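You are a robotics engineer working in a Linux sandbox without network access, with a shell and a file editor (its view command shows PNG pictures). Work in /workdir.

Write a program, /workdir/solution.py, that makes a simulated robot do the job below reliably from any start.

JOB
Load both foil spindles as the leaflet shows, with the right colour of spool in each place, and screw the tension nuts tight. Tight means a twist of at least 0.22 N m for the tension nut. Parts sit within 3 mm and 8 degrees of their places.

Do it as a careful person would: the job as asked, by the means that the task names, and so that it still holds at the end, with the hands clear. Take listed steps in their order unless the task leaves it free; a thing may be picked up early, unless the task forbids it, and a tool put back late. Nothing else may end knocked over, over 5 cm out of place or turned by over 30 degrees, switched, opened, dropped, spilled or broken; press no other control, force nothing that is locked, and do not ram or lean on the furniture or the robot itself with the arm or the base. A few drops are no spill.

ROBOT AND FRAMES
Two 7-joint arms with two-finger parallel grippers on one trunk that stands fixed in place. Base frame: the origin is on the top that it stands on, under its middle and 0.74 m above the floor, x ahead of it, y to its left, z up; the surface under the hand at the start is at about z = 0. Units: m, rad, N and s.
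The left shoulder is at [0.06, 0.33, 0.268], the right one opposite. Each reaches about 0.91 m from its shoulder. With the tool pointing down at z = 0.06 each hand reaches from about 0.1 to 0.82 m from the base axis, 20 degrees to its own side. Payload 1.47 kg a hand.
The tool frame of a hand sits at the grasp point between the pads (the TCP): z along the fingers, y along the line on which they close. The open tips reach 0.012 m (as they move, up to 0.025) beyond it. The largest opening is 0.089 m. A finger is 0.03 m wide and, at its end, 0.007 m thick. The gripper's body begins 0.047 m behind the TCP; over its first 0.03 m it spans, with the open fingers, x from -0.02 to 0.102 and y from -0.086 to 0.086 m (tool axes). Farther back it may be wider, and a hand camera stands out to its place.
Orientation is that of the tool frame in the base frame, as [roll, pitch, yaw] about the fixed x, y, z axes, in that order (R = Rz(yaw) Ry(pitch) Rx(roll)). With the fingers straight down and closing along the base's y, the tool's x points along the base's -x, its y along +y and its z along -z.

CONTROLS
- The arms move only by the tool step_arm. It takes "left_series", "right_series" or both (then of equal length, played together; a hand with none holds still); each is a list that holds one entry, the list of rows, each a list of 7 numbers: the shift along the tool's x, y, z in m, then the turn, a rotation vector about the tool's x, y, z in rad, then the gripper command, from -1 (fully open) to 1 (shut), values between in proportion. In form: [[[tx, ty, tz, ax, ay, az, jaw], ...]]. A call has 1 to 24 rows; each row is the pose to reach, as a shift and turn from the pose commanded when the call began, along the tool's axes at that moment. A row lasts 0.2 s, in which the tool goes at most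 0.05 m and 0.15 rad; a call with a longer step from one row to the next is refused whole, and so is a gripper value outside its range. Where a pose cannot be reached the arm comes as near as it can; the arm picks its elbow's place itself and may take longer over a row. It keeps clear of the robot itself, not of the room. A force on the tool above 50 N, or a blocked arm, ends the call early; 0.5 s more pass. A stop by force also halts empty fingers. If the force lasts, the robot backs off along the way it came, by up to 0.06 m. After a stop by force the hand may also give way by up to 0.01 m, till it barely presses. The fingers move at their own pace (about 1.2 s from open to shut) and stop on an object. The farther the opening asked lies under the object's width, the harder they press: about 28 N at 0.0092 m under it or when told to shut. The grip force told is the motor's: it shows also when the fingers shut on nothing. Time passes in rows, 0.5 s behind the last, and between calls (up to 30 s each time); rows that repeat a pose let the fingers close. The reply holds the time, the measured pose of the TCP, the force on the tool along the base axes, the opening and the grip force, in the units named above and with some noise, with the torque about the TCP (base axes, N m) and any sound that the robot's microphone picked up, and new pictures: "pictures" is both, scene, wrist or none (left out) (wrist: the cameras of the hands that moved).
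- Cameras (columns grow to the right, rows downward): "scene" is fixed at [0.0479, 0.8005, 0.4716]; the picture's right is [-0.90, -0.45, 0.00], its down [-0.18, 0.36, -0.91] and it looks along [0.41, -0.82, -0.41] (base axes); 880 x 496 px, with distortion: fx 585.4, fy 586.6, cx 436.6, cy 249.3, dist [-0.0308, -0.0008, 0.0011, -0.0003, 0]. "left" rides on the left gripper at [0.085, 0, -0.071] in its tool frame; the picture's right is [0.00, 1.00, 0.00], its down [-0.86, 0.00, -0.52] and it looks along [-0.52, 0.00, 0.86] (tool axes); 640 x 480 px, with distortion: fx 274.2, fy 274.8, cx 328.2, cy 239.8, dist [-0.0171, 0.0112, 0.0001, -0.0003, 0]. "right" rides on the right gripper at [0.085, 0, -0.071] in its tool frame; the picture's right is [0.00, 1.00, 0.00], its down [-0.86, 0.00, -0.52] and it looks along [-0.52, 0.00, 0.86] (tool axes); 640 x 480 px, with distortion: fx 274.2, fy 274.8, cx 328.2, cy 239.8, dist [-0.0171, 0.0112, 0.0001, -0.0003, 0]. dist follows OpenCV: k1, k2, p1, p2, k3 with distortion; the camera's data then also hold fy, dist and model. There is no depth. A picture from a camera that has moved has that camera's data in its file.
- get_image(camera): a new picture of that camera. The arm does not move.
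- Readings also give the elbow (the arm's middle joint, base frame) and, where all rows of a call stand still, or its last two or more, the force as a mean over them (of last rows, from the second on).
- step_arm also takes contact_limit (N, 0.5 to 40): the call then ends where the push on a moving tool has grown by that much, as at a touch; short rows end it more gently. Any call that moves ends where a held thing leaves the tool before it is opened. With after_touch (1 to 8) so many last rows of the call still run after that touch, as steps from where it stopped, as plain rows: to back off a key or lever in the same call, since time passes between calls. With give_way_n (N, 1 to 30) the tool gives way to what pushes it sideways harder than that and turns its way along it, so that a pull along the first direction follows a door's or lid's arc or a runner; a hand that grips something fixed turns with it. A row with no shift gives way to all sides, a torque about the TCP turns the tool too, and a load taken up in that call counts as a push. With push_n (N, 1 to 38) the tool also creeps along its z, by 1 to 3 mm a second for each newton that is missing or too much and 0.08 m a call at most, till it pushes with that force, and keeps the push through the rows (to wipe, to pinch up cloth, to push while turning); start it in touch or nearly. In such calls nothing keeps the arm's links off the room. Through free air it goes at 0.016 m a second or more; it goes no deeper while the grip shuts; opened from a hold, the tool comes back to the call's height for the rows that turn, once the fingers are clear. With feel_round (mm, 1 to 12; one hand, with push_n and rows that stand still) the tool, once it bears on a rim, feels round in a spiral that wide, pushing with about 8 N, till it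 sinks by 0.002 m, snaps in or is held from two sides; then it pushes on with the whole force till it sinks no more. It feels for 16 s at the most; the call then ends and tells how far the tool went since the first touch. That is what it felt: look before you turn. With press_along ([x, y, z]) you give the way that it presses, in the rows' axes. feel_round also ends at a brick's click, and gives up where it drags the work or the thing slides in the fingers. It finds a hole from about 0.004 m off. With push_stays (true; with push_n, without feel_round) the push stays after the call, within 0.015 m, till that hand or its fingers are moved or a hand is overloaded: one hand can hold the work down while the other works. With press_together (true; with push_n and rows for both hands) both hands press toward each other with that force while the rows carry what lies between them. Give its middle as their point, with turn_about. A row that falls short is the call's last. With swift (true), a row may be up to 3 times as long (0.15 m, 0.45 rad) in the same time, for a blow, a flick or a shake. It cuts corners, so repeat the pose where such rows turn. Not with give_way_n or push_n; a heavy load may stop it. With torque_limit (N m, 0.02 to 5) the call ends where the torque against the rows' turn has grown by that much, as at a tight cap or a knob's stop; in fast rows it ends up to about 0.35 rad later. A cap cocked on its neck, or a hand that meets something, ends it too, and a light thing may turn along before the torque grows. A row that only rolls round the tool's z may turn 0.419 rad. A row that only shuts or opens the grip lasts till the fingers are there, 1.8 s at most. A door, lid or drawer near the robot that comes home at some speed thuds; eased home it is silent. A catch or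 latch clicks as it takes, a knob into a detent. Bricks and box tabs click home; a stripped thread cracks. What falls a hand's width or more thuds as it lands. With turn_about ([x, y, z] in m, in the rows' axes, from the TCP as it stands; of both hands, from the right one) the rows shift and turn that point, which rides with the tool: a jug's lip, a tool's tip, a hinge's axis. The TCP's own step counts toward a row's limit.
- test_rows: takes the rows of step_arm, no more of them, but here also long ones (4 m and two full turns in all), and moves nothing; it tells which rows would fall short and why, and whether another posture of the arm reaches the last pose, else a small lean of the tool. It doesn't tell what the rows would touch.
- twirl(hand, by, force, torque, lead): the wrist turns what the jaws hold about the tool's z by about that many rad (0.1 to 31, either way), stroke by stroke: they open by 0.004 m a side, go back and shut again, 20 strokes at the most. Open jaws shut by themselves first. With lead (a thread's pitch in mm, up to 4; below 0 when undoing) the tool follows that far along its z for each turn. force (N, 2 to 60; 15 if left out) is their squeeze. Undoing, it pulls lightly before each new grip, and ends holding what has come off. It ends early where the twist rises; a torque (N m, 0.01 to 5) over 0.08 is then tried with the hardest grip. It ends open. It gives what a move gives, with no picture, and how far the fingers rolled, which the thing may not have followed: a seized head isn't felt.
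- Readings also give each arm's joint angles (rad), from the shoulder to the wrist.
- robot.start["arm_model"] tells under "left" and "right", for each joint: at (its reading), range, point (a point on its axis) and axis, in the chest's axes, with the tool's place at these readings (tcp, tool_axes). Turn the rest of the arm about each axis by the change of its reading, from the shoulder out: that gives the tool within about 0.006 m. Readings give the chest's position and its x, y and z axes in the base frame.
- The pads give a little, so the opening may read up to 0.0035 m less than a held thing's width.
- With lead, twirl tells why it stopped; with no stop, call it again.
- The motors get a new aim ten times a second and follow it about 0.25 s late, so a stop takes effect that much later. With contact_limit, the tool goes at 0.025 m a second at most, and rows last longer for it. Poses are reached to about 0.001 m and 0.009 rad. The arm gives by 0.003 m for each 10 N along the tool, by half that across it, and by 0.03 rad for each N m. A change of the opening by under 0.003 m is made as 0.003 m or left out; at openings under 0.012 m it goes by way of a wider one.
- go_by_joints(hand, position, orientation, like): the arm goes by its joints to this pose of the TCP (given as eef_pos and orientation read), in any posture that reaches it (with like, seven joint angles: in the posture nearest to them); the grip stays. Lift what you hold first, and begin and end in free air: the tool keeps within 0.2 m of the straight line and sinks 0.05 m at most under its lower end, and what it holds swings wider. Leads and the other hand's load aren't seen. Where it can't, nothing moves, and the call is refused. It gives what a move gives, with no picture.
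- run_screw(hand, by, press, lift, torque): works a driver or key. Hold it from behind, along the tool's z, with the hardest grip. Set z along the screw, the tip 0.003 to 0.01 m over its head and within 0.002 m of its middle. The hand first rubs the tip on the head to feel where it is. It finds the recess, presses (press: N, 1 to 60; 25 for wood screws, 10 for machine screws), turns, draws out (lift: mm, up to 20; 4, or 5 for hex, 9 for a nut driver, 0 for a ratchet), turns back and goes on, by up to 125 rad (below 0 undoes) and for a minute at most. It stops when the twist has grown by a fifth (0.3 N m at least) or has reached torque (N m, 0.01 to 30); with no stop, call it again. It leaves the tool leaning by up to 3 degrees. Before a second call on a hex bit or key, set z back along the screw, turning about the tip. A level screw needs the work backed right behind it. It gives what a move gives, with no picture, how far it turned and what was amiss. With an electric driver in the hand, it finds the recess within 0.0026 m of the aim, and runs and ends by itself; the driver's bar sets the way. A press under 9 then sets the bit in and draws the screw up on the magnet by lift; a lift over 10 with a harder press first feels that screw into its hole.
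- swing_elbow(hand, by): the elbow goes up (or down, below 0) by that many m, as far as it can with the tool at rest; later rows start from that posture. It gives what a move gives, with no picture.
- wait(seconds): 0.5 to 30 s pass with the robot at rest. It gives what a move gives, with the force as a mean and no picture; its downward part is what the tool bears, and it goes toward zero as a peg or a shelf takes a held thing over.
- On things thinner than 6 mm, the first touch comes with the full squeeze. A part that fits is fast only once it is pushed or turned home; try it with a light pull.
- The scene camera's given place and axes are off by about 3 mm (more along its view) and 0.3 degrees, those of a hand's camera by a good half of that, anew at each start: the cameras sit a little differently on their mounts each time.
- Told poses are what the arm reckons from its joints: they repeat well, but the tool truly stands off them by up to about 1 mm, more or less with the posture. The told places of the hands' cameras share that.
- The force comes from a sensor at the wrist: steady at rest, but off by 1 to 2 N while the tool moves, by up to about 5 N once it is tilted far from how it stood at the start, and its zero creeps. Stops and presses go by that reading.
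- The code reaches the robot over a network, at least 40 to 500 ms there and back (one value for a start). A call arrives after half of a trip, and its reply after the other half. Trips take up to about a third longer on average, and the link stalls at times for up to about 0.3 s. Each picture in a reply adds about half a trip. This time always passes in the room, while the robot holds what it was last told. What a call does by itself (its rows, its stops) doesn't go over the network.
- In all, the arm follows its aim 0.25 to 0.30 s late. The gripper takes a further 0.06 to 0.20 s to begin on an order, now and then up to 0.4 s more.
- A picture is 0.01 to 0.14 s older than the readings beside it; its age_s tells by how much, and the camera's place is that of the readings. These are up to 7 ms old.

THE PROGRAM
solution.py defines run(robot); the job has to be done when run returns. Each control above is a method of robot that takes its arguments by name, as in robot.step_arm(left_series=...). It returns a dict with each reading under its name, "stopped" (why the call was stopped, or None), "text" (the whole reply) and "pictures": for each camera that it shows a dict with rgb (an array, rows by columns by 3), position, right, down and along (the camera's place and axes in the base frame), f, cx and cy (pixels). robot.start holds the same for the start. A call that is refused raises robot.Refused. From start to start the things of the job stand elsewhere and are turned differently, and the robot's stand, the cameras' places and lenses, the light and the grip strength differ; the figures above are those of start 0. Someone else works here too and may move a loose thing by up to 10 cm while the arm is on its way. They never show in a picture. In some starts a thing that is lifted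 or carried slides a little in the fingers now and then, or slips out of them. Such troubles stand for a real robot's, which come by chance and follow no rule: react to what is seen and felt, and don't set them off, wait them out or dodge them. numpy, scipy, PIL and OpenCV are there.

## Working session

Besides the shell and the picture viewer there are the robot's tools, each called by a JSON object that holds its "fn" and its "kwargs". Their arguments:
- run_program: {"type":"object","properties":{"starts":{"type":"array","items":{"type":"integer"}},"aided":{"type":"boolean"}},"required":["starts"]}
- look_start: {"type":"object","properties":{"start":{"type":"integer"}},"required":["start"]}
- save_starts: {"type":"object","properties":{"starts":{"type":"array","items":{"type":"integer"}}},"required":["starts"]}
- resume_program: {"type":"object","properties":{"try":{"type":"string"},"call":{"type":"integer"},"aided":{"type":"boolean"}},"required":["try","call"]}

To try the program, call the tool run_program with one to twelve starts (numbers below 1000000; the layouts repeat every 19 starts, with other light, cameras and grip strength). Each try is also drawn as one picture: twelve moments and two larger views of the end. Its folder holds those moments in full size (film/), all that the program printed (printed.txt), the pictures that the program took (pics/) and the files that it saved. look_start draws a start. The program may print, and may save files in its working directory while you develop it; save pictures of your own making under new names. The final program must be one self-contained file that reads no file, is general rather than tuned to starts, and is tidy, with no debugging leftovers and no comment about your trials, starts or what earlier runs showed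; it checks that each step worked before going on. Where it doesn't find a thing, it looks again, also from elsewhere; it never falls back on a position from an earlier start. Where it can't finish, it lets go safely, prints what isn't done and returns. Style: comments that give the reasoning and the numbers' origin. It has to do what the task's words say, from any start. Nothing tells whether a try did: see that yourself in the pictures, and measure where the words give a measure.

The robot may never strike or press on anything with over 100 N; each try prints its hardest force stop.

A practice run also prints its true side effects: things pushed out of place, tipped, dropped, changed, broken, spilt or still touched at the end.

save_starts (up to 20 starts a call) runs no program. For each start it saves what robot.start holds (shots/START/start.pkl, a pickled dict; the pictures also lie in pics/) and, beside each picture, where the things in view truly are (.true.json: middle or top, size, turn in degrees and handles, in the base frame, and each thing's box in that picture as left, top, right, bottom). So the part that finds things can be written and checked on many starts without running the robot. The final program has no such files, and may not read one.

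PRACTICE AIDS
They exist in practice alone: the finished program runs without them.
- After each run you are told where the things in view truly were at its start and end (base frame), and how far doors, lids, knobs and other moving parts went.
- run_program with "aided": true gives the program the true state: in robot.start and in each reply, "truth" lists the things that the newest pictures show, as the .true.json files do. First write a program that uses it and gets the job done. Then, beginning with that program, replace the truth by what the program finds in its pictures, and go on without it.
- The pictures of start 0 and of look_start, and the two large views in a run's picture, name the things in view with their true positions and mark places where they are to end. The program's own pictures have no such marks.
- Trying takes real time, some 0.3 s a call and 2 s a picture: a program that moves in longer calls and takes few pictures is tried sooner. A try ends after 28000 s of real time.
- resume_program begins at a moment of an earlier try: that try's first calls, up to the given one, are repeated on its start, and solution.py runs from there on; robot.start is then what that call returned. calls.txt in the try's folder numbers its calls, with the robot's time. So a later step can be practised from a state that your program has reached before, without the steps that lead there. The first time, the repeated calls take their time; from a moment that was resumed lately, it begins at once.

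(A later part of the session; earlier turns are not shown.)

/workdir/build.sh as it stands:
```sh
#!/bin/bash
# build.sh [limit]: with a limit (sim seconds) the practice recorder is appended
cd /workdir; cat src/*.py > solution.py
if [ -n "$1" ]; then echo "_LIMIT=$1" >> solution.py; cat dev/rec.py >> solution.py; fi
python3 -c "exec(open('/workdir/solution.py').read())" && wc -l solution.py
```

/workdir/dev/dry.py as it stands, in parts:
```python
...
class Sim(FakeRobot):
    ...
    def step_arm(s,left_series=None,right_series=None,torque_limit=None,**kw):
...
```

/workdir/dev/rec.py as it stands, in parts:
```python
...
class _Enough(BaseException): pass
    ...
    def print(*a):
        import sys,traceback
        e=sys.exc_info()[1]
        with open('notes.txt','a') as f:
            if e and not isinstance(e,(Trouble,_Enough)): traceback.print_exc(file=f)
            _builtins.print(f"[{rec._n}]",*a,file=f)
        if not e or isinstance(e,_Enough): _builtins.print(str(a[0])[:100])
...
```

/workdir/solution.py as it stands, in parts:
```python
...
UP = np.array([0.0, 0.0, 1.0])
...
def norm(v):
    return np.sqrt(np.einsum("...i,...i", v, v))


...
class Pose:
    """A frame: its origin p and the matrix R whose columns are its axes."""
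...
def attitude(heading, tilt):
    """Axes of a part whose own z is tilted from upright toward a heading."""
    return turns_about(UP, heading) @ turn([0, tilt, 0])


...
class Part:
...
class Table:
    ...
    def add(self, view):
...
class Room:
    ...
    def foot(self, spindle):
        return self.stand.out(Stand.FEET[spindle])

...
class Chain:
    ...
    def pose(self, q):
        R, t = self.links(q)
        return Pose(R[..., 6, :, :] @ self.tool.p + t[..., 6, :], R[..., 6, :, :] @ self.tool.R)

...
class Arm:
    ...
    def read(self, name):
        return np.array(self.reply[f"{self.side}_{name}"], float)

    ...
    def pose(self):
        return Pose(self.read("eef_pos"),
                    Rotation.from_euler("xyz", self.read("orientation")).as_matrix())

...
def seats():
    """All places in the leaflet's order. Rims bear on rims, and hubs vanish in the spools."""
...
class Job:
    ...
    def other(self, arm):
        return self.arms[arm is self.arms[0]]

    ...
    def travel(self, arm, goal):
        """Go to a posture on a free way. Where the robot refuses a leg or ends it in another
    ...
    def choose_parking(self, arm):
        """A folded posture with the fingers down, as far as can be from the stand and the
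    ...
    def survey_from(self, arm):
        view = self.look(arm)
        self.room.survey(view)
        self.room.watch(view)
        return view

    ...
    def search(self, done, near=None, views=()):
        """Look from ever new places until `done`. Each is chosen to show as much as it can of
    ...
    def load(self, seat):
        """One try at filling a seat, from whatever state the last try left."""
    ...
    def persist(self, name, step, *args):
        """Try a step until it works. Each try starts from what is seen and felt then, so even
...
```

```bash
cd /workdir && cat src/50_control.py; cat dev/rec.py; grep -n "robot.start\|start\[" src/*.py; ls runs/036_start977370 runs/036_start977370/pics | head -20; cat runs/037_start29/printed.txt | head -30
```

```text
# --------------------------------------------------------------------------------------
# Driving an arm
# --------------------------------------------------------------------------------------

class Trouble(Exception):
    """A step did not work; the caller looks again and decides what to try next."""


class Lost(Trouble):
    """A whole search has not found a part."""


class Arm:
    """One arm: its latest readings, and moves given as poses in the base frame."""

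    def __init__(self, robot, side):
        self.robot, self.side, self.reply = robot, side, robot.start
        chest = Pose(np.array(self.reply["chest position"]), np.transpose(self.reply["chest axes"]))
        self.chain = Chain(self.reply["arm_model"][side], chest)
        self.aim = self.pose            # rows count from the pose last commanded
        self.opening = MAX_OPENING      # the opening last commanded
        self.held = None                # the part in the hand, with its pose in the tool frame
        self.mounts = []                # measurements of the camera's pose in the tool frame
        self.table_tone = None          # how the table looks to this camera

    def read(self, name):
        return np.array(self.reply[f"{self.side}_{name}"], float)

    @property
    def pose(self):
        return Pose(self.read("eef_pos"),
                    Rotation.from_euler("xyz", self.read("orientation")).as_matrix())

    @property
    def joints(self):
        return self.read("joint angles")

    @property
    def width(self):
        return float(self.read("gripper_width"))

    def grips(self, kind):
        """Whether the opening fits this kind; it may read 3.5 mm less, as the pads give."""
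        return -4 * MM < self.width - 2 * kind.radius < 2 * MM

    def view(self, hiders):
        """The picture in the last reply, or else a new one, taken at rest."""
        if self.side not in (self.reply.get("pictures") or {}):
            self.move(rest=1, pictures="wrist")
        picture, tool = self.reply["pictures"][self.side], self.pose
        told = View(picture)
        if not self.mounts:
            fingers = np.median(pick_pixels(told.tones, told.project(tool.out(Fingers.FACES))[None])[0], 0)
            self.table_tone = told.common_tone(told.common_tone(fingers + TABLE_OVER_FINGERS, 0.05), 0.04)
        # The told place of the camera is about 2 mm off, too much for a 1 mm fit. The open
        # fingers show where it truly sits on the hand.
        if self.width > MAX_OPENING - MM or not self.mounts:
            fingers = fit(told, Fingers, tool, freedom(0.005 * tool.R.T), pull=0.01)
            self.mounts.append(fingers.pose.inverse() @ told.camera)
        return View(picture, tool @ self.mount, Fingers.hiders(tool, self.width) + hiders, self.table_tone)

    @property
    def mount(self):
        return Pose(np.median([mount.p for mount in self.mounts], 0),
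                    Rotation.from_matrix([mount.R for mount in self.mounts]).mean().as_matrix())

    def move(self, *targets, step=0.04, swing=0.13, rest=0, **options):
        """Go straight through the target poses, `step` metres and `swing` radians a row at
        most, and stand still for `rest` rows. Tells whether it got there unstopped."""
        poses, at = [], self.aim
        for target in targets:
            count = int(max(norm(target.p - at.p) / step,
                            norm(turn_vector(at.R.T @ target.R)) / swing)) + 1
            poses += [at.toward(target, k / count) for k in range(1, count + 1)]
            at = target
        poses += [at] * rest
        for first in range(0, len(poses), 24):
            rows = [(*self.aim.into(pose.p), *turn_vector(self.aim.R.T @ pose.R), self.opening)
                    for pose in poses[first:first + 24]]
            if not self.play(rows, **options):
                return False
        return True

    def play(self, rows, **options):
        """Run rows of a shift, a turn and an opening. Tells whether they ran unstopped."""
        series = [[*map(float, row[:6]), float(1 - 2 * row[6] / MAX_OPENING)] for row in rows]
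        self.reply = self.robot.step_arm(**{f"{self.side}_series": [series]}, **options)
        stopped, end = self.reply["stopped"], self.aim @ Pose(np.array(rows[-1][:3]), turn(rows[-1][3:6]))
        if not stopped and "push_n" not in options:
            self.aim, self.opening = end, rows[-1][6]
        elif stopped and "on the row's line" in stopped:
            way = unit(end.p - self.aim.p)
            self.aim = self.aim.shifted(way * (way @ (self.pose.p - self.aim.p)))
        else:
            self.aim = self.pose
        return not stopped

    def roll(self, angle, rate=0.4, lead=0.0, then=None, **options):
        """Roll about the tool's z, going ahead by `lead` a turn, and `then` set the opening."""
        angles = np.linspace(0, angle, int(abs(angle) / rate) + 2)[1:]
        rows = [(0, 0, lead * a / (2 * np.pi), 0, 0, a, self.opening) for a in angles]
        return self.play(rows if then is None else [*rows, (*rows[-1][:6], then)], **options)

    def settle(self, target):
        """Come down to a pose from just above it. The joints' friction leaves the tool up to
        1 mm aside, so the last step makes up for that."""
        self.move(target.shifted(0.009 * UP), target.shifted(0.003 * UP), rest=1)
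        self.move(target.shifted((self.aim.p - self.pose.p) * [1, 1, 0]))

    def set_opening(self, opening, **options):
        self.opening = opening
        self.move(rest=1, **options)

    def go_to_height(self, z, **options):
        return self.move(self.aim.shifted((z - self.aim.p[2]) * UP), **options)

    def go(self, q):
        """Go to a posture by joints. Tells whether the robot set out."""
        target = self.chain.pose(q)
        try:
            self.reply = self.robot.go_by_joints(
                hand=self.side, position=target.p.tolist(), like=q.tolist(),
                orientation=Rotation.from_matrix(target.R).as_euler("xyz").tolist())
        except self.robot.Refused:
            return False
        self.aim = self.pose if self.reply["stopped"] else target
        return True



import pickle as _pickle, builtins as _builtins
class _Rec:
    """Practice only: records every call and reply."""
    def __init__(s,robot):
        s._r=robot; s.start=robot.start; s.Refused=robot.Refused; s._f=open('log.pkl','wb'); s._n=-1; s._put('start',{},robot.start)
    def _put(s,name,kw,r):
        r=dict(r); s._n+=1; s._t=r.get('time_s',0)
        if r.get('pictures'): r['pictures']={c:{**{k:v for k,v in p.items() if k!='rgb'},'sum':int(p['rgb'].astype('int64').sum())} for c,p in r['pictures'].items()}
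        _pickle.dump((name,kw,r),s._f); s._f.flush()
    def __getattr__(s,name):
        def f(**kw):
            if s._t>_LIMIT: raise _Enough()
            try: r=getattr(s._r,name)(**kw)
            except s.Refused as e: s._put(name,kw,{'refused':str(e)}); raise
            s._put(name,kw,r); return r
        return f
class _Enough(BaseException): pass
_run=run
def run(robot):
    global print
    rec=_Rec(robot)
    def print(*a):
        import sys,traceback
        e=sys.exc_info()[1]
        with open('notes.txt','a') as f:
            if e and not isinstance(e,(Trouble,_Enough)): traceback.print_exc(file=f)
            _builtins.print(f"[{rec._n}]",*a,file=f)
        if not e or isinstance(e,_Enough): _builtins.print(str(a[0])[:100])
    try: _run(rec)
    except _Enough: print('cut off')
src/50_control.py:17:        self.robot, self.side, self.reply = robot, side, robot.start
src/60_job.py:184:                    view = View(self.robot.start["pictures"][arm.side], tool @ arm.mount,
runs/036_start977370:
calls.txt
film
film.png
pics
printed.txt
solution.py

runs/036_start977370/pics:
000_left.json
000_left.png
000_right.json
000_right.png
000_scene.json
000_scene.png
002_left.json
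002_left.png
010_right.json
010_right.png
013_left.json
(-0.054, -0.037) right half gap 4.0 [-0.071 -0.066  0.029] [ 0.42  0.73 -0.53]
   -0.03 every row is in reach
   -0.02 every row is in reach
   -0.01 every row is in reach
   0 every row is in reach
   0.01 every row is in reach
   0.02 right hand would fall short: row 9, 10 (row 9: the arm would meet the robot's body; short by 0.006 m and 0.0 rad; no clear posture reaches the last po
(0.0, 0.068) left half gap 7.3 [-0.016  0.096  0.031] [ 0.38 -0.65 -0.66]
no free way for the left arm
(0.05, 0.05) left half gap 9.7 [0.073 0.073 0.029] [-0.6  -0.6  -0.53]
   -0.03 every row is in reach
   -0.02 every row is in reach
   -0.01 every row is in reach
   0 every row is in reach
   0.01 every row is in reach
   0.02 every row is in reach
(0.135, 0.314) left half gap 15.7 [0.167 0.305 0.029] [-0.82  0.22 -0.53]
   -0.03 every row is in reach
   -0.02 every row is in reach
   -0.01 every row is in reach
   0 every row is in reach
   0.01 every row is in reach
   0.02 left hand would fall short: row 8, 9, 10 (row 8: the arm would meet the robot's body; short by 0.005 m and 0.0 rad; no clear posture reaches the last 
```

```bash
cd /workdir && cat src/35_find.py
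```

```text
# --------------------------------------------------------------------------------------
# Finding things in a picture
# --------------------------------------------------------------------------------------

SIGHT = 0.62        # beyond this distance the smallest part is under 11 pixels wide
FOUND = 0.38        # a fit's score: about twice what a search finds anywhere (see Match)
SEATED = 0.33       # for a part on a spindle, where the parts under it lend it some edges
PRESENT = 0.2       # enough for a part right where it is expected; knurls blur its outline


class Table:
    """The table top, as the rectangle round all that has been seen of it."""

    def __init__(self):
        self.cells = lattice(-1, 1, -1, 1, 0.008)
        self.bare, self.seen = np.zeros((2, *self.cells.shape[:2]), int)    # counts of pictures
        self.box = Box(flat_pose(0, 0, 0), np.array([0.05, 0.05, 9]))

    def add(self, view):
        cells = self.cells.reshape(-1, 3)
        seen = view.shows(cells) & (unit(cells - view.camera.p)[:, 2] < -0.35)
        seen = seen.reshape(self.seen.shape)
        bare = np.uint8(seen & (pick_pixels(view.mask("table"), view.project(self.cells)) > 0.9))
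        # Specks, and the thin fringe where a wall takes on the table's colour, don't count.
        self.bare += cv2.morphologyEx(bare, cv2.MORPH_OPEN, np.ones((5, 5)))
        self.seen += seen
        count, labels, stats, _ = cv2.connectedComponentsWithStats(np.uint8(self.bare > 0.4 * self.seen))
        if count < 2:
            return
        top = labels == 1 + stats[1:, cv2.CC_STAT_AREA].argmax()
        rim = self.cells[top & (cv2.dilate(np.uint8(self.seen * ~top > 0), None) > 0)]

        def extent(points, yaw):
            return np.sort(flat_pose(0, 0, yaw).into(points)[:, :2], 0)[[4, -5]]

        def on_sides(yaw):
            local = flat_pose(0, 0, yaw).into(rim)[:, None, :2]
            return np.exp(-((local - extent(rim, yaw)) / 0.01) ** 2).sum()

        yaw = max(np.radians(np.arange(-45, 45, 0.5)), key=on_sides) if len(rim) > 20 else 0.0
        low, high = extent(self.cells[top], yaw)
        middle = flat_pose(0, 0, yaw) @ flat_pose(*(low + high) / 2, 0)
        self.box = Box(middle, np.r_[(high - low) / 2, 9])

    def places(self, pitch, beyond=0.0, z=0.0):
        """A grid of points over the table."""
        x, y, _ = self.box.half + beyond
        return self.box.pose.out(lattice(-x, x, -y, y, pitch, z))

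    def walls(self, feet):
        """Each edge of the table is taken for a wall, except the one that the robot stands
        at: there the elbows may go 0.45 m behind the mast. The shoulders have room to turn."""
        feet = self.box.pose.into(feet)[:, :2]
        sides = np.array([np.minimum(-self.box.half[:2], feet.min(0) - 0.16),
                          np.maximum(self.box.half[:2], feet.max(0) + 0.16)])
        mast = self.box.pose.into(np.zeros(3))[:2]
        end, axis = np.unravel_index(np.abs(sides - mast).argmin(), (2, 2))
        sides[end, axis] = mast[axis] + (0.45 if end else -0.45)
        return Walls(self.box.pose @ flat_pose(*sides.mean(0), 0), np.r_[np.ptp(sides, axis=0) / 2, 9])


def locate(view, shape, hiders=()):
    """Find the stand or the leaflet. Each has a teal rectangle, whose long side is level:
    every teal blob of about its size is tried for it, both ways round. The shape's
    coloured patches must all show, which also tells its front from its back."""
    _, labels, stats, _ = cv2.connectedComponentsWithStats(
        cv2.morphologyEx(np.uint8(view.mask("teal")), cv2.MORPH_OPEN, None))
    matches = [Match(None)]
    for label in 1 + np.flatnonzero(stats[1:, cv2.CC_STAT_AREA] > 300):
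        blob = view.on_plane(np.argwhere(labels == label)[::3, ::-1], shape.TEAL_MIDDLE[2])
        (x, y), (long, short), angle = cv2.minAreaRect(np.float32(blob[:, :2]))
        if not 0.8 < max(long, short) / shape.TEAL_LENGTH < 1.6:
            continue
        for yaw in np.radians(angle + 90 * (short > long) + np.array([0, 180])):
            pose = flat_pose(x, y, yaw) @ flat_pose(*-shape.TEAL_MIDDLE[:2], 0)
            match = fit(view, shape, pose, on_table(0.02, 0.08), hiders)
            shares = [view.share(match.pose.out(patch.reshape(-1, 3)), *colours, hiders=hiders)
                      for patch, colours in shape.PATCHES]
            if match.score > FOUND and min(shares) > 0.1:
                matches.append(match)
    return max(matches, key=EVIDENCE)


def skin_share(view, kind, pose, colours, hiders):
    """The share of a part's surface in sight that has one of these colours."""
    skin = kind.skin[kind.in_sight(pose.into(view.camera.p), kind.skin)]
    return view.share(pose.out(skin), *colours, hiders=hiders)


def fit_part(view, kind, pose, ways, hiders=(), pull=0.03):
    """Fit a part, and lower its score where too little of it has the right colour."""
    match = fit(view, kind, pose, ways, hiders, pull)
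    match.score *= min(1.0, skin_share(view, kind, match.pose, kind.colours, hiders) / 0.4)
    return match


def fit_held(view, tool, held):
    """Fit the part in the hand. Its depth and tilt are known best from where it stood, so the
    picture only corrects what lies across the line of sight, unless it fits clearly better
    with the part slid along the pads, or even swivelled right round between them."""
    pose, (x, y, z) = tool @ held.pose, tool.R.T

    def slid(slide, swing, swivel=0.0):
        return fit(view, held.kind, Pose(pose.p, turn(swivel * y) @ pose.R),
                   freedom([slide * x, 0.0007 * y, slide * z], [swing * y]))

    across = unit(np.cross(y, pose.p - view.camera.p))
    match = fit(view, held.kind, pose, freedom([0.002 * across, 0.0007 * y]))
    for other in (slid(0.004, 0.07), slid(0.012, 0.35)):
        match = other if other.score > match.score + 0.1 else match
    if match.score < FOUND:
        other = max((slid(0.012, 0.35, swivel) for swivel in (-1.3, -0.65, 0.65, 1.3)), key=attrgetter("score"))
        match = other if other.score > max(match.score + 0.2, FOUND) else match
    return match


def colour_spots(view, kind, table, hiders):
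    """Places on the table where a part-sized patch has this kind's colour."""
    pitch, colours, height = 0.004, kind.colours, 0.7 * kind.height
    if kind is SILVER:      # its side mirrors the table; only its top and brown core stand out
        colours, height = (*colours, "cork"), kind.height
    cells = table.places(pitch, z=height)
    mask = pick_pixels(view.mask(*colours), view.project(cells))
    size = kind.radius / pitch
    spots = cv2.GaussianBlur(mask, (0, 0), 0.7 * size) - cv2.GaussianBlur(mask, (0, 0), 1.6 * size)
    peaks = cells[(spots > 0.13) & (spots == cv2.dilate(spots, np.ones((int(size) * 2 + 1,) * 2)))]
    return peaks[view.shows(peaks, hiders) & (table.box.distance(peaks) < -0.005)
                 & (norm(peaks - view.camera.p) < SIGHT)]


def find_parts(view, kind, table, hiders, ground, tumbled):
    """The parts of a kind that a picture shows. Parts stand on either end, unless they have
    `tumbled`: then each side is tried too, every 30 degrees round. `ground` gives the
    height of what lies under a place."""
    found = []
    for spot in colour_spots(view, kind, table, hiders):
        spot, matches = view.on_plane(view.project(spot), ground(spot) + spot[2])[0], []
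        for tilt in kind.rests():
            lying = not upright(tilt)
            place = np.r_[spot[:2], ground(spot) + kind.depth(tilt)]
            for heading in HEADINGS[::2] if lying else [0]:
                if tumbled or not lying:
                    matches.append(fit_part(view, kind, Pose(place, attitude(heading, tilt)),
                                            on_table(0.012, 0.3 * lying), hiders))
        best = max(matches, key=EVIDENCE)
        if best.score > FOUND and best.seen > 0.75:
            found.append(Part(kind, best.pose, best.evidence))
    return found


class Room:
    """What is known about the table and the things on it."""

    def __init__(self):
        self.table = Table()
        self.fixtures = {Stand: Match(None), Leaflet: Match(None)}
        self.loose = []
        self.stacks = ([], [])      # the parts that sit rightly on each spindle
        self.tumbled = set()        # kinds of which one may have fallen over
        self.unread = []            # pictures not yet searched for parts

    @property
    def stand(self):
        return self.fixtures[Stand].pose

    @property
    def furnished(self):
        return all(match.pose for match in self.fixtures.values())

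    def foot(self, spindle):
        return self.stand.out(Stand.FEET[spindle])

    def spindle_at(self, point):
        return next((i for i in (0, 1) if norm((point - self.foot(i))[:2]) < 0.009), None)

    def ground(self, point):
        return Stand.TOP * (np.abs(self.stand.into(point)[:2]) < Stand.HALF).all()

    def spindles(self, but=None):
        """Solids for the spindles and what they carry."""
        return [solid for i in (0, 1) if i != but and self.stand for solid in (
            Rod(self.foot(i), self.foot(i) + Stand.TIP * UP, Stand.SHAFT),
            *(part.solid for part in self.stacks[i]))]

    def leaflet(self):
        return [Leaflet.solid(pose) for pose in [self.fixtures[Leaflet].pose] if pose]

    def obstacles(self, work=None):
        """All solids, except those at the point where the hand is to work."""
        spindle = None if work is None else self.spindle_at(work)
        plate = [Box(self.stand, (*Stand.HALF, Stand.TOP))] if self.stand and spindle is None else []
        return [*plate, *self.leaflet(), *self.spindles(but=spindle),
                *(part.solid for part in self.loose if work is None or norm(part.pose.p - work) > 0.01)]

    def measure_stand(self, view):
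        """Fit the plate near its known place. Tells whether the picture shows it there."""
        hiders = [*self.leaflet(), *self.spindles(), *(part.solid for part in self.loose)]
        match = fit(view, Stand, self.stand, on_table(0.008, 0.03), hiders)
        if match.score <= FOUND:
            self.set_stand(Match(self.stand))   # any later sight of it counts more than this
        elif match.seen > 0.25:
            self.set_stand(match)
        return match.score > FOUND

    def set_stand(self, match):
        for part in [*self.stacks[0], *self.stacks[1]]:
            part.pose = match.pose @ self.stand.inverse() @ part.pose
        self.fixtures[Stand] = match

    def survey(self, view):
        """Learn about the table, the stand and the leaflet from a picture. A fixture takes
        the place that the best picture gave, unless it now plainly stands elsewhere."""
        self.table.add(view)
        for shape, known in self.fixtures.items():
            match = locate(view, shape)
            if match.evidence > known.evidence or (
                    match.evidence > 0.5 * known.evidence and norm(match.pose.p - known.pose.p) > 0.01):
                self.set_stand(match) if shape is Stand else self.fixtures.update({shape: match})

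    def note(self, seen):
        """Take in the parts seen in one picture. Two can't be in one place: the better evidence
        wins, the newer a bit sooner. Each sight of another kind also wears a known part's
        evidence down, so one misleading picture can't stand: glare makes gold look silver."""
        def rivals(part, others):
            return [other for other in others if norm((other.pose.p - part.pose.p)[:2])
                    < 0.7 * (other.kind.radius + part.kind.radius)]

        for part in [part for part in seen if part is max(rivals(part, seen), key=EVIDENCE)]:
            known = rivals(part, self.loose)
            if all(part.evidence > 0.75 * other.evidence for other in known):
                self.loose = [other for other in self.loose if other not in known] + [part]
            for other in known:
                if other.kind is not part.kind:
                    other.evidence -= part.evidence

    def watch(self, view):
        """Bring the loose parts up to date. This waits until the leaflet is known, since
        the parts drawn on it look much like the real ones."""
        self.unread.append(view)
        while self.furnished and self.unread:
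            view, hiders = self.unread.pop(0), self.leaflet() + self.spindles()
            self.loose = [part for part in self.loose if not self.gone(view, part, hiders)]
            self.note([part for kind in KINDS for part in
                       find_parts(view, kind, self.table, hiders, self.ground, kind in self.tumbled)])

    def find_again(self, view, kind, place):
        """The part that a close picture shows in this place and this way round, or None.
        What was known of it no longer counts, since somebody may have moved it."""
        self.loose = [part for part in self.loose if norm(part.pose.p - place.p) > 0.01]
        self.watch(view)
        ways, hiders = on_table(0.012, 0.2 * (abs(place.R[2, 2]) < 0.99)), self.leaflet() + self.spindles()
        side_on = abs(unit(view.camera.p - place.p) @ place.R[:, 2]) < 0.5

        def merit(match):
            # Seen along the bore, only faint edges tell which way round it is, so here they all
            # count. From the side, a shadow can pass for a hub, but it has the table's colour.
            return match.agreement * (1 - side_on * skin_share(view, kind, match.pose, ["table"], hiders))

        match = max((fit(view, kind, Pose(place.p, R), ways, hiders)
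                     for R in (place.R, place.R * [1, -1, -1])), key=merit)
        if match.score > PRESENT:
            self.note([Part(kind, match.pose, match.evidence)])
        for part in self.loose:
            agree = part.pose.R[:, 2] @ place.R[:, 2]
            if part.kind is kind and norm(part.pose.p - place.p) < 0.015 and (
                    abs(agree) if kind.two_way else agree) > 0.9:
                part.pose = Pose(part.pose.p, turn_onto(place.R[:, 2], np.sign(agree) * part.pose.R[:, 2]) @ place.R)
                return part
        return None

    @staticmethod
    def gone(view, part, hiders):
        skin = part.pose.out(part.kind.skin)
        return view.shows(skin, hiders).mean() > 0.7 and view.share(skin, "table", hiders=hiders) > 0.8
```

{"fn": "save_starts", "kwargs": {"starts": [977370]}}

```text
shots/977370: start.pkl, pics/000_scene.true.json, pics/000_right.true.json, pics/000_left.true.json
```

```bash
cd /workdir && tail -3 runs/036_start977370/calls.txt; cat > dev/resume_tail.py <<'E'


def run(robot):
    """Practice only: go on from a state in which the first seats are filled."""
    job = Job(robot); room = job.room; S = list(seats())
    job.search(lambda views: len(views) >= 6 and room.furnished, views=[job.survey_from(arm) for arm in job.arms])
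    room.loose = [p for p in room.loose if min(norm((p.pose.p-room.foot(i))[:2]) for i in (0,1)) > 0.05]
    for s in S[:_FILLED]:
        room.stacks[s.spindle].append(Part(s.kind, Pose(room.foot(s.spindle)+s.height*UP, attitude(0, s.tilt))))
    print(str([(p.kind.name, p.pose.p.round(2).tolist()) for p in room.loose]))
    for arm in sorted(job.arms, key=lambda arm: norm(arm.pose.p - job.other(arm).chain.shoulder)):
        job.travel(arm, job.choose_parking(arm))
    job.parking = {arm: arm.joints for arm in job.arms}
    room.tumbled.add(S[_FILLED].kind)
    print(str(job.persist('resume', job.load, S[_FILLED])))
    for arm in job.arms: job.persist('clear', job.clear, arm)
E
cat src/*.py dev/resume_tail.py > solution.py; echo "_FILLED=11; _LIMIT=2900" >> solution.py; cat dev/rec.py >> solution.py; cat >> solution.py <<'E'
_run2=run
def run(robot):
    old=_pickle.load(open('/workdir/shots/977370/start.pkl','rb'))
    if 'arm_model' not in robot.start: robot.start['arm_model']=old['arm_model']
    still=[[[0,0,0,0,0,0,-1]]*2]
    r=robot.step_arm(left_series=still,right_series=still,pictures='wrist'); robot.start.update(r)
    _run2(robot)
E
python3 -c "exec(open('/workdir/solution.py').read())"
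```

```text
799 2058.3 s go_by_joints
800 2059.8 s go_by_joints
801 2061.7 s go_by_joints
```

{"fn": "resume_program", "kwargs": {"try": "036_start977370", "call": 801}}

```text
start 977370: the program ran to its end; ended at 2378 s after 150 calls; force stops 0; side effects: none; picture: runs/039_start977370/film.png
truly, at the start (base frame, m): spindle stand middle [0.231, -0.129, 0.085], turned -138.0 degrees; brake disc middle [0.137, -0.078, 0.005], turned -1.0 degrees; end cone middle [0.17, 0.036, 0.011], turned 161.0 degrees; wide foil spool middle [0.25, -0.403, 0.025], turned -38.0 degrees; double cone middle [0.218, 0.163, 0.017], turned -76.0 degrees; narrow foil spool middle [0.393, 0.137, 0.015], turned -121.0 degrees; end cone middle [0.353, 0.206, 0.011], turned -160.0 degrees; tension spring middle [0.101, 0.134, 0.01], turned 129.0 degrees; end cone middle [0.062, 0.084, 0.011], turned 139.0 degrees; narrow foil spool middle [0.037, -0.196, 0.015], turned 81.0 degrees; wide foil spool middle [0.323, 0.081, 0.025], turned 67.0 degrees; tension nut middle [0.489, 0.232, 0.008], turned 21.0 degrees; tension nut middle [-0.082, -0.288, 0.008], turned -149.0 degrees; spindle leaflet middle [0.61, 0.011, 0.133], turned -134.0 degrees; white coupling middle [0.617, 0.394, 0.009], turned -135.0 degrees; white coupling middle [0.659, 0.437, 0.009], turned -135.0 degrees
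truly, at the end (base frame, m): spindle stand middle [0.231, -0.129, 0.085], turned -138.0 degrees; brake disc middle [0.186, -0.171, 0.021], turned -44.0 degrees; wide foil spool middle [0.277, -0.087, 0.061], turned -53.0 degrees; double cone middle [0.185, -0.171, 0.071], turned -83.0 degrees; narrow foil spool middle [0.277, -0.088, 0.111], turned -76.0 degrees; end cone middle [0.277, -0.087, 0.125], turned -102.0 degrees; tension spring middle [0.101, 0.134, 0.01], turned 129.0 degrees; brake disc middle [0.278, -0.087, 0.021], turned 104.0 degrees; narrow foil spool middle [0.186, -0.171, 0.051], turned 35.0 degrees; double cone middle [0.277, -0.088, 0.091], turned -162.0 degrees; wide foil spool middle [0.185, -0.171, 0.101], turned 67.0 degrees; end cone middle [0.185, -0.171, 0.125], turned -69.0 degrees; tension spring middle [0.274, 0.117, 0.01], turned 43.0 degrees; tension nut middle [0.489, 0.232, 0.008], turned 21.0 degrees; tension nut middle [-0.082, -0.288, 0.008], turned -149.0 degrees
[('tension spring', [0.27, 0.12, 0.01]), ('tension nut', [-0.08, -0.29, 0.01]), ('tension spring', [
True
```

```bash
cd /workdir; cat runs/039_start977370/notes.txt; ./build.sh; awk 'length>120' solution.py | head; cd dev; (timeout 400 python3 t91.py 1 300 > /tmp/mc1.txt 2>&1 &); timeout 400 python3 t91.py 2 300 > /tmp/mc2.txt 2>&1; sleep 10; cat /tmp/mc1.txt /tmp/mc2.txt
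```

```text
[14] [('tension spring', [0.27, 0.12, 0.01]), ('tension nut', [-0.08, -0.29, 0.01]), ('tension spring', [0.1, 0.13, 0.01]), ('tension nut', [0.49, 0.23, 0.01])]
[45] resume: the end cone had to be drawn into the open
[93] resume: the end cone needs another grip
[112] resume: the end cone sticks 20 mm over its seat
[119] resume: the end cone needs another grip
[147] True
2071 solution.py
30 wall tension spring 90 [0.73 0.18 0.01] stuck
34 wall tension spring 90 [ 0.07 -0.72  0.01] stuck
20 robot end cone 92 [0.06 0.24 0.02] stuck
29 robot silver spool 90 [-0.04 -0.26  0.02] stuck
23 wall end cone 132 [0.12 0.5  0.01] stuck
26 robot tension nut 92 [-0.    0.28  0.02] stuck
22 wall brake disc 90 [ 0.62 -0.27  0.02] stuck
31 wall tension spring 90 [0.74 0.06 0.01] stuck
[(('leaflet', 'dok'), 4), (('leaflet', 'ok'), 2), (('part', 'ok'), 18), (('plate', 'dok'), 12), (('plate', 'ok'), 10), (('robot', 'dok'), 7), (('robot', 'ok'), 6), (('robot', 'stuck'), 3), (('wall', 'ddok'), 4), (('wall', 'dok'), 13), (('wall', 'ok'), 2), (('wall', 'stuck'), 5)]
31 wall gold spool 90 [ 0.72 -0.47  0.02] stuck
25 wall end cone 180 [0.12 0.51 0.01] stuck
27 wall brake disc 90 [ 0.72 -0.05  0.02] stuck
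21 robot double cone 47 [-0.03  0.28  0.02] stuck
24 wall silver spool 90 [0.66 0.14 0.02] stuck
37 wall tension spring 90 [0.73 0.31 0.01] stuck
34 wall end cone 132 [0.73 0.01 0.01] stuck
29 plate brake disc 90 [ 0.17 -0.08  0.02] stuck
35 wall tension nut 52 [ 0.02 -0.62  0.01] stuck
32 leaflet double cone 90 [0.52 0.07 0.02] stuck
[(('leaflet', 'dok'), 1), (('leaflet', 'ok'), 8), (('leaflet', 'stuck'), 1), (('part', 'ok'), 17), (('plate', 'dok'), 5), (('plate', 'ok'), 10), (('plate', 'stuck'), 1), (('robot', 'ddok'), 2), (('robot', 'dok'), 11), (('robot', 'ok'), 3), (('robot', 'stuck'), 1), (('wall', 'ddok'), 2), (('wall', 'dok'), 16), (('wall', 'ok'), 5), (('wall', 'stuck'), 7)]
```

View /workdir/runs/039_start977370/film.png

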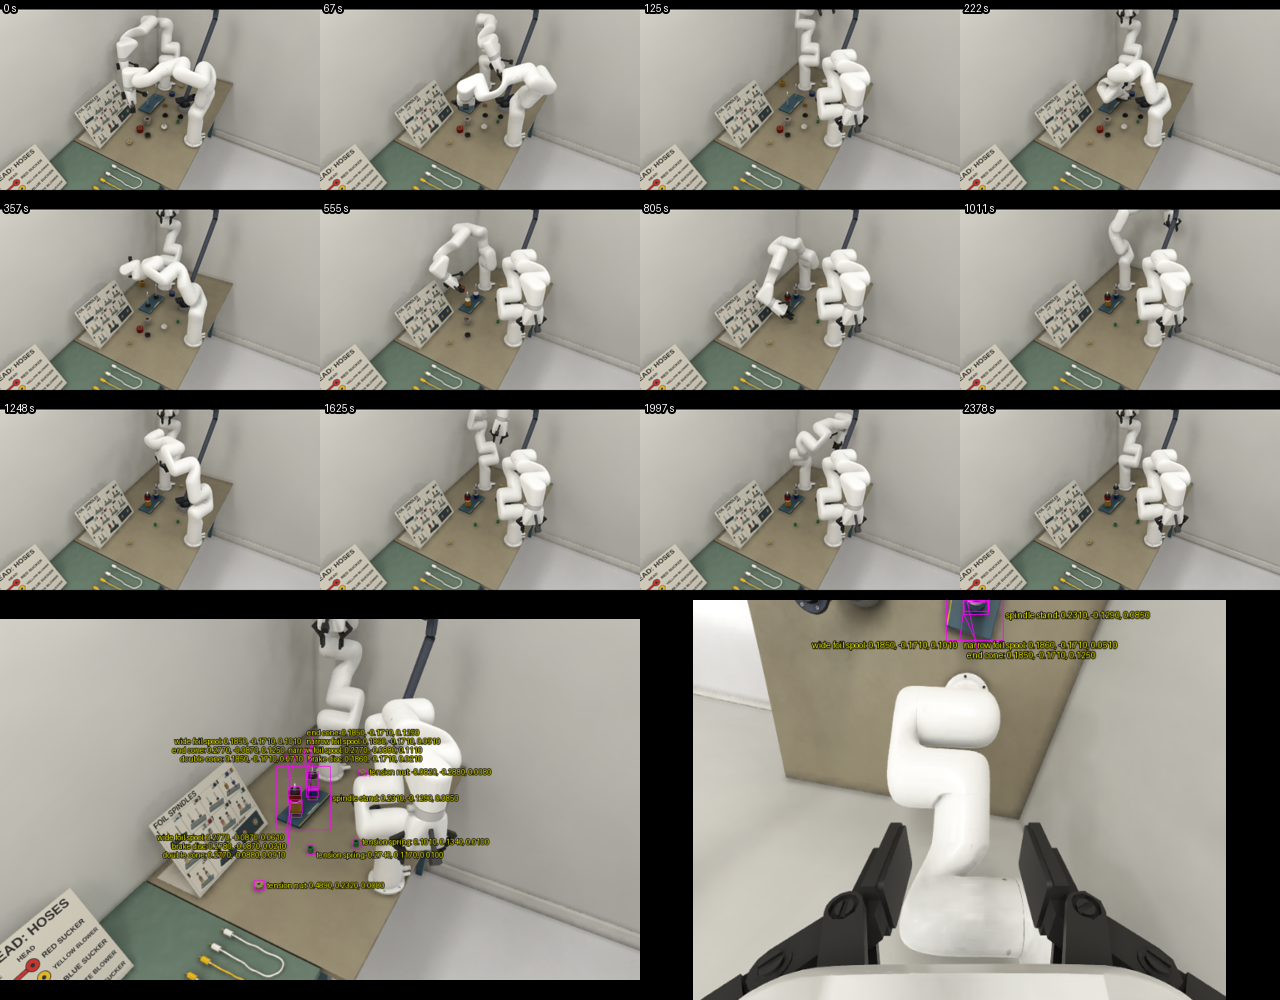

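```bash
cd /workdir; ./build.sh; diff solution.py dev/solution_v036.py; cp solution.py dev/solution_v040.py; grep -n "pickle\|open(\|_LIMIT\|truth" solution.py; for n in 513263 115301 653785 648776 135368 508960 612794 853426 314227 601460 20262 845548; do echo -n "$n:$((n%19)):$(ls runs | grep -c "start$n$") "; done
```

```text
2071 solution.py
1717,1718c1717
<         room for their whole width do they take it by their edges, at worst just short of its
<         middle: there a rim slopes by 15 degrees, at which rubber still holds."""
---
>         room for their whole width do they take it by their edges."""
1720c1719
<         for past in (PAD_HALF, 0.006, 0, -part.kind.radius / 4):
---
>         for past in (PAD_HALF, 0.006):
513263:16:0 115301:9:0 653785:14:0 648776:2:0 135368:12:0 508960:7:0 612794:6:0 853426:3:0 314227:5:0 601460:15:0 20262:8:0 845548:10:0 
```

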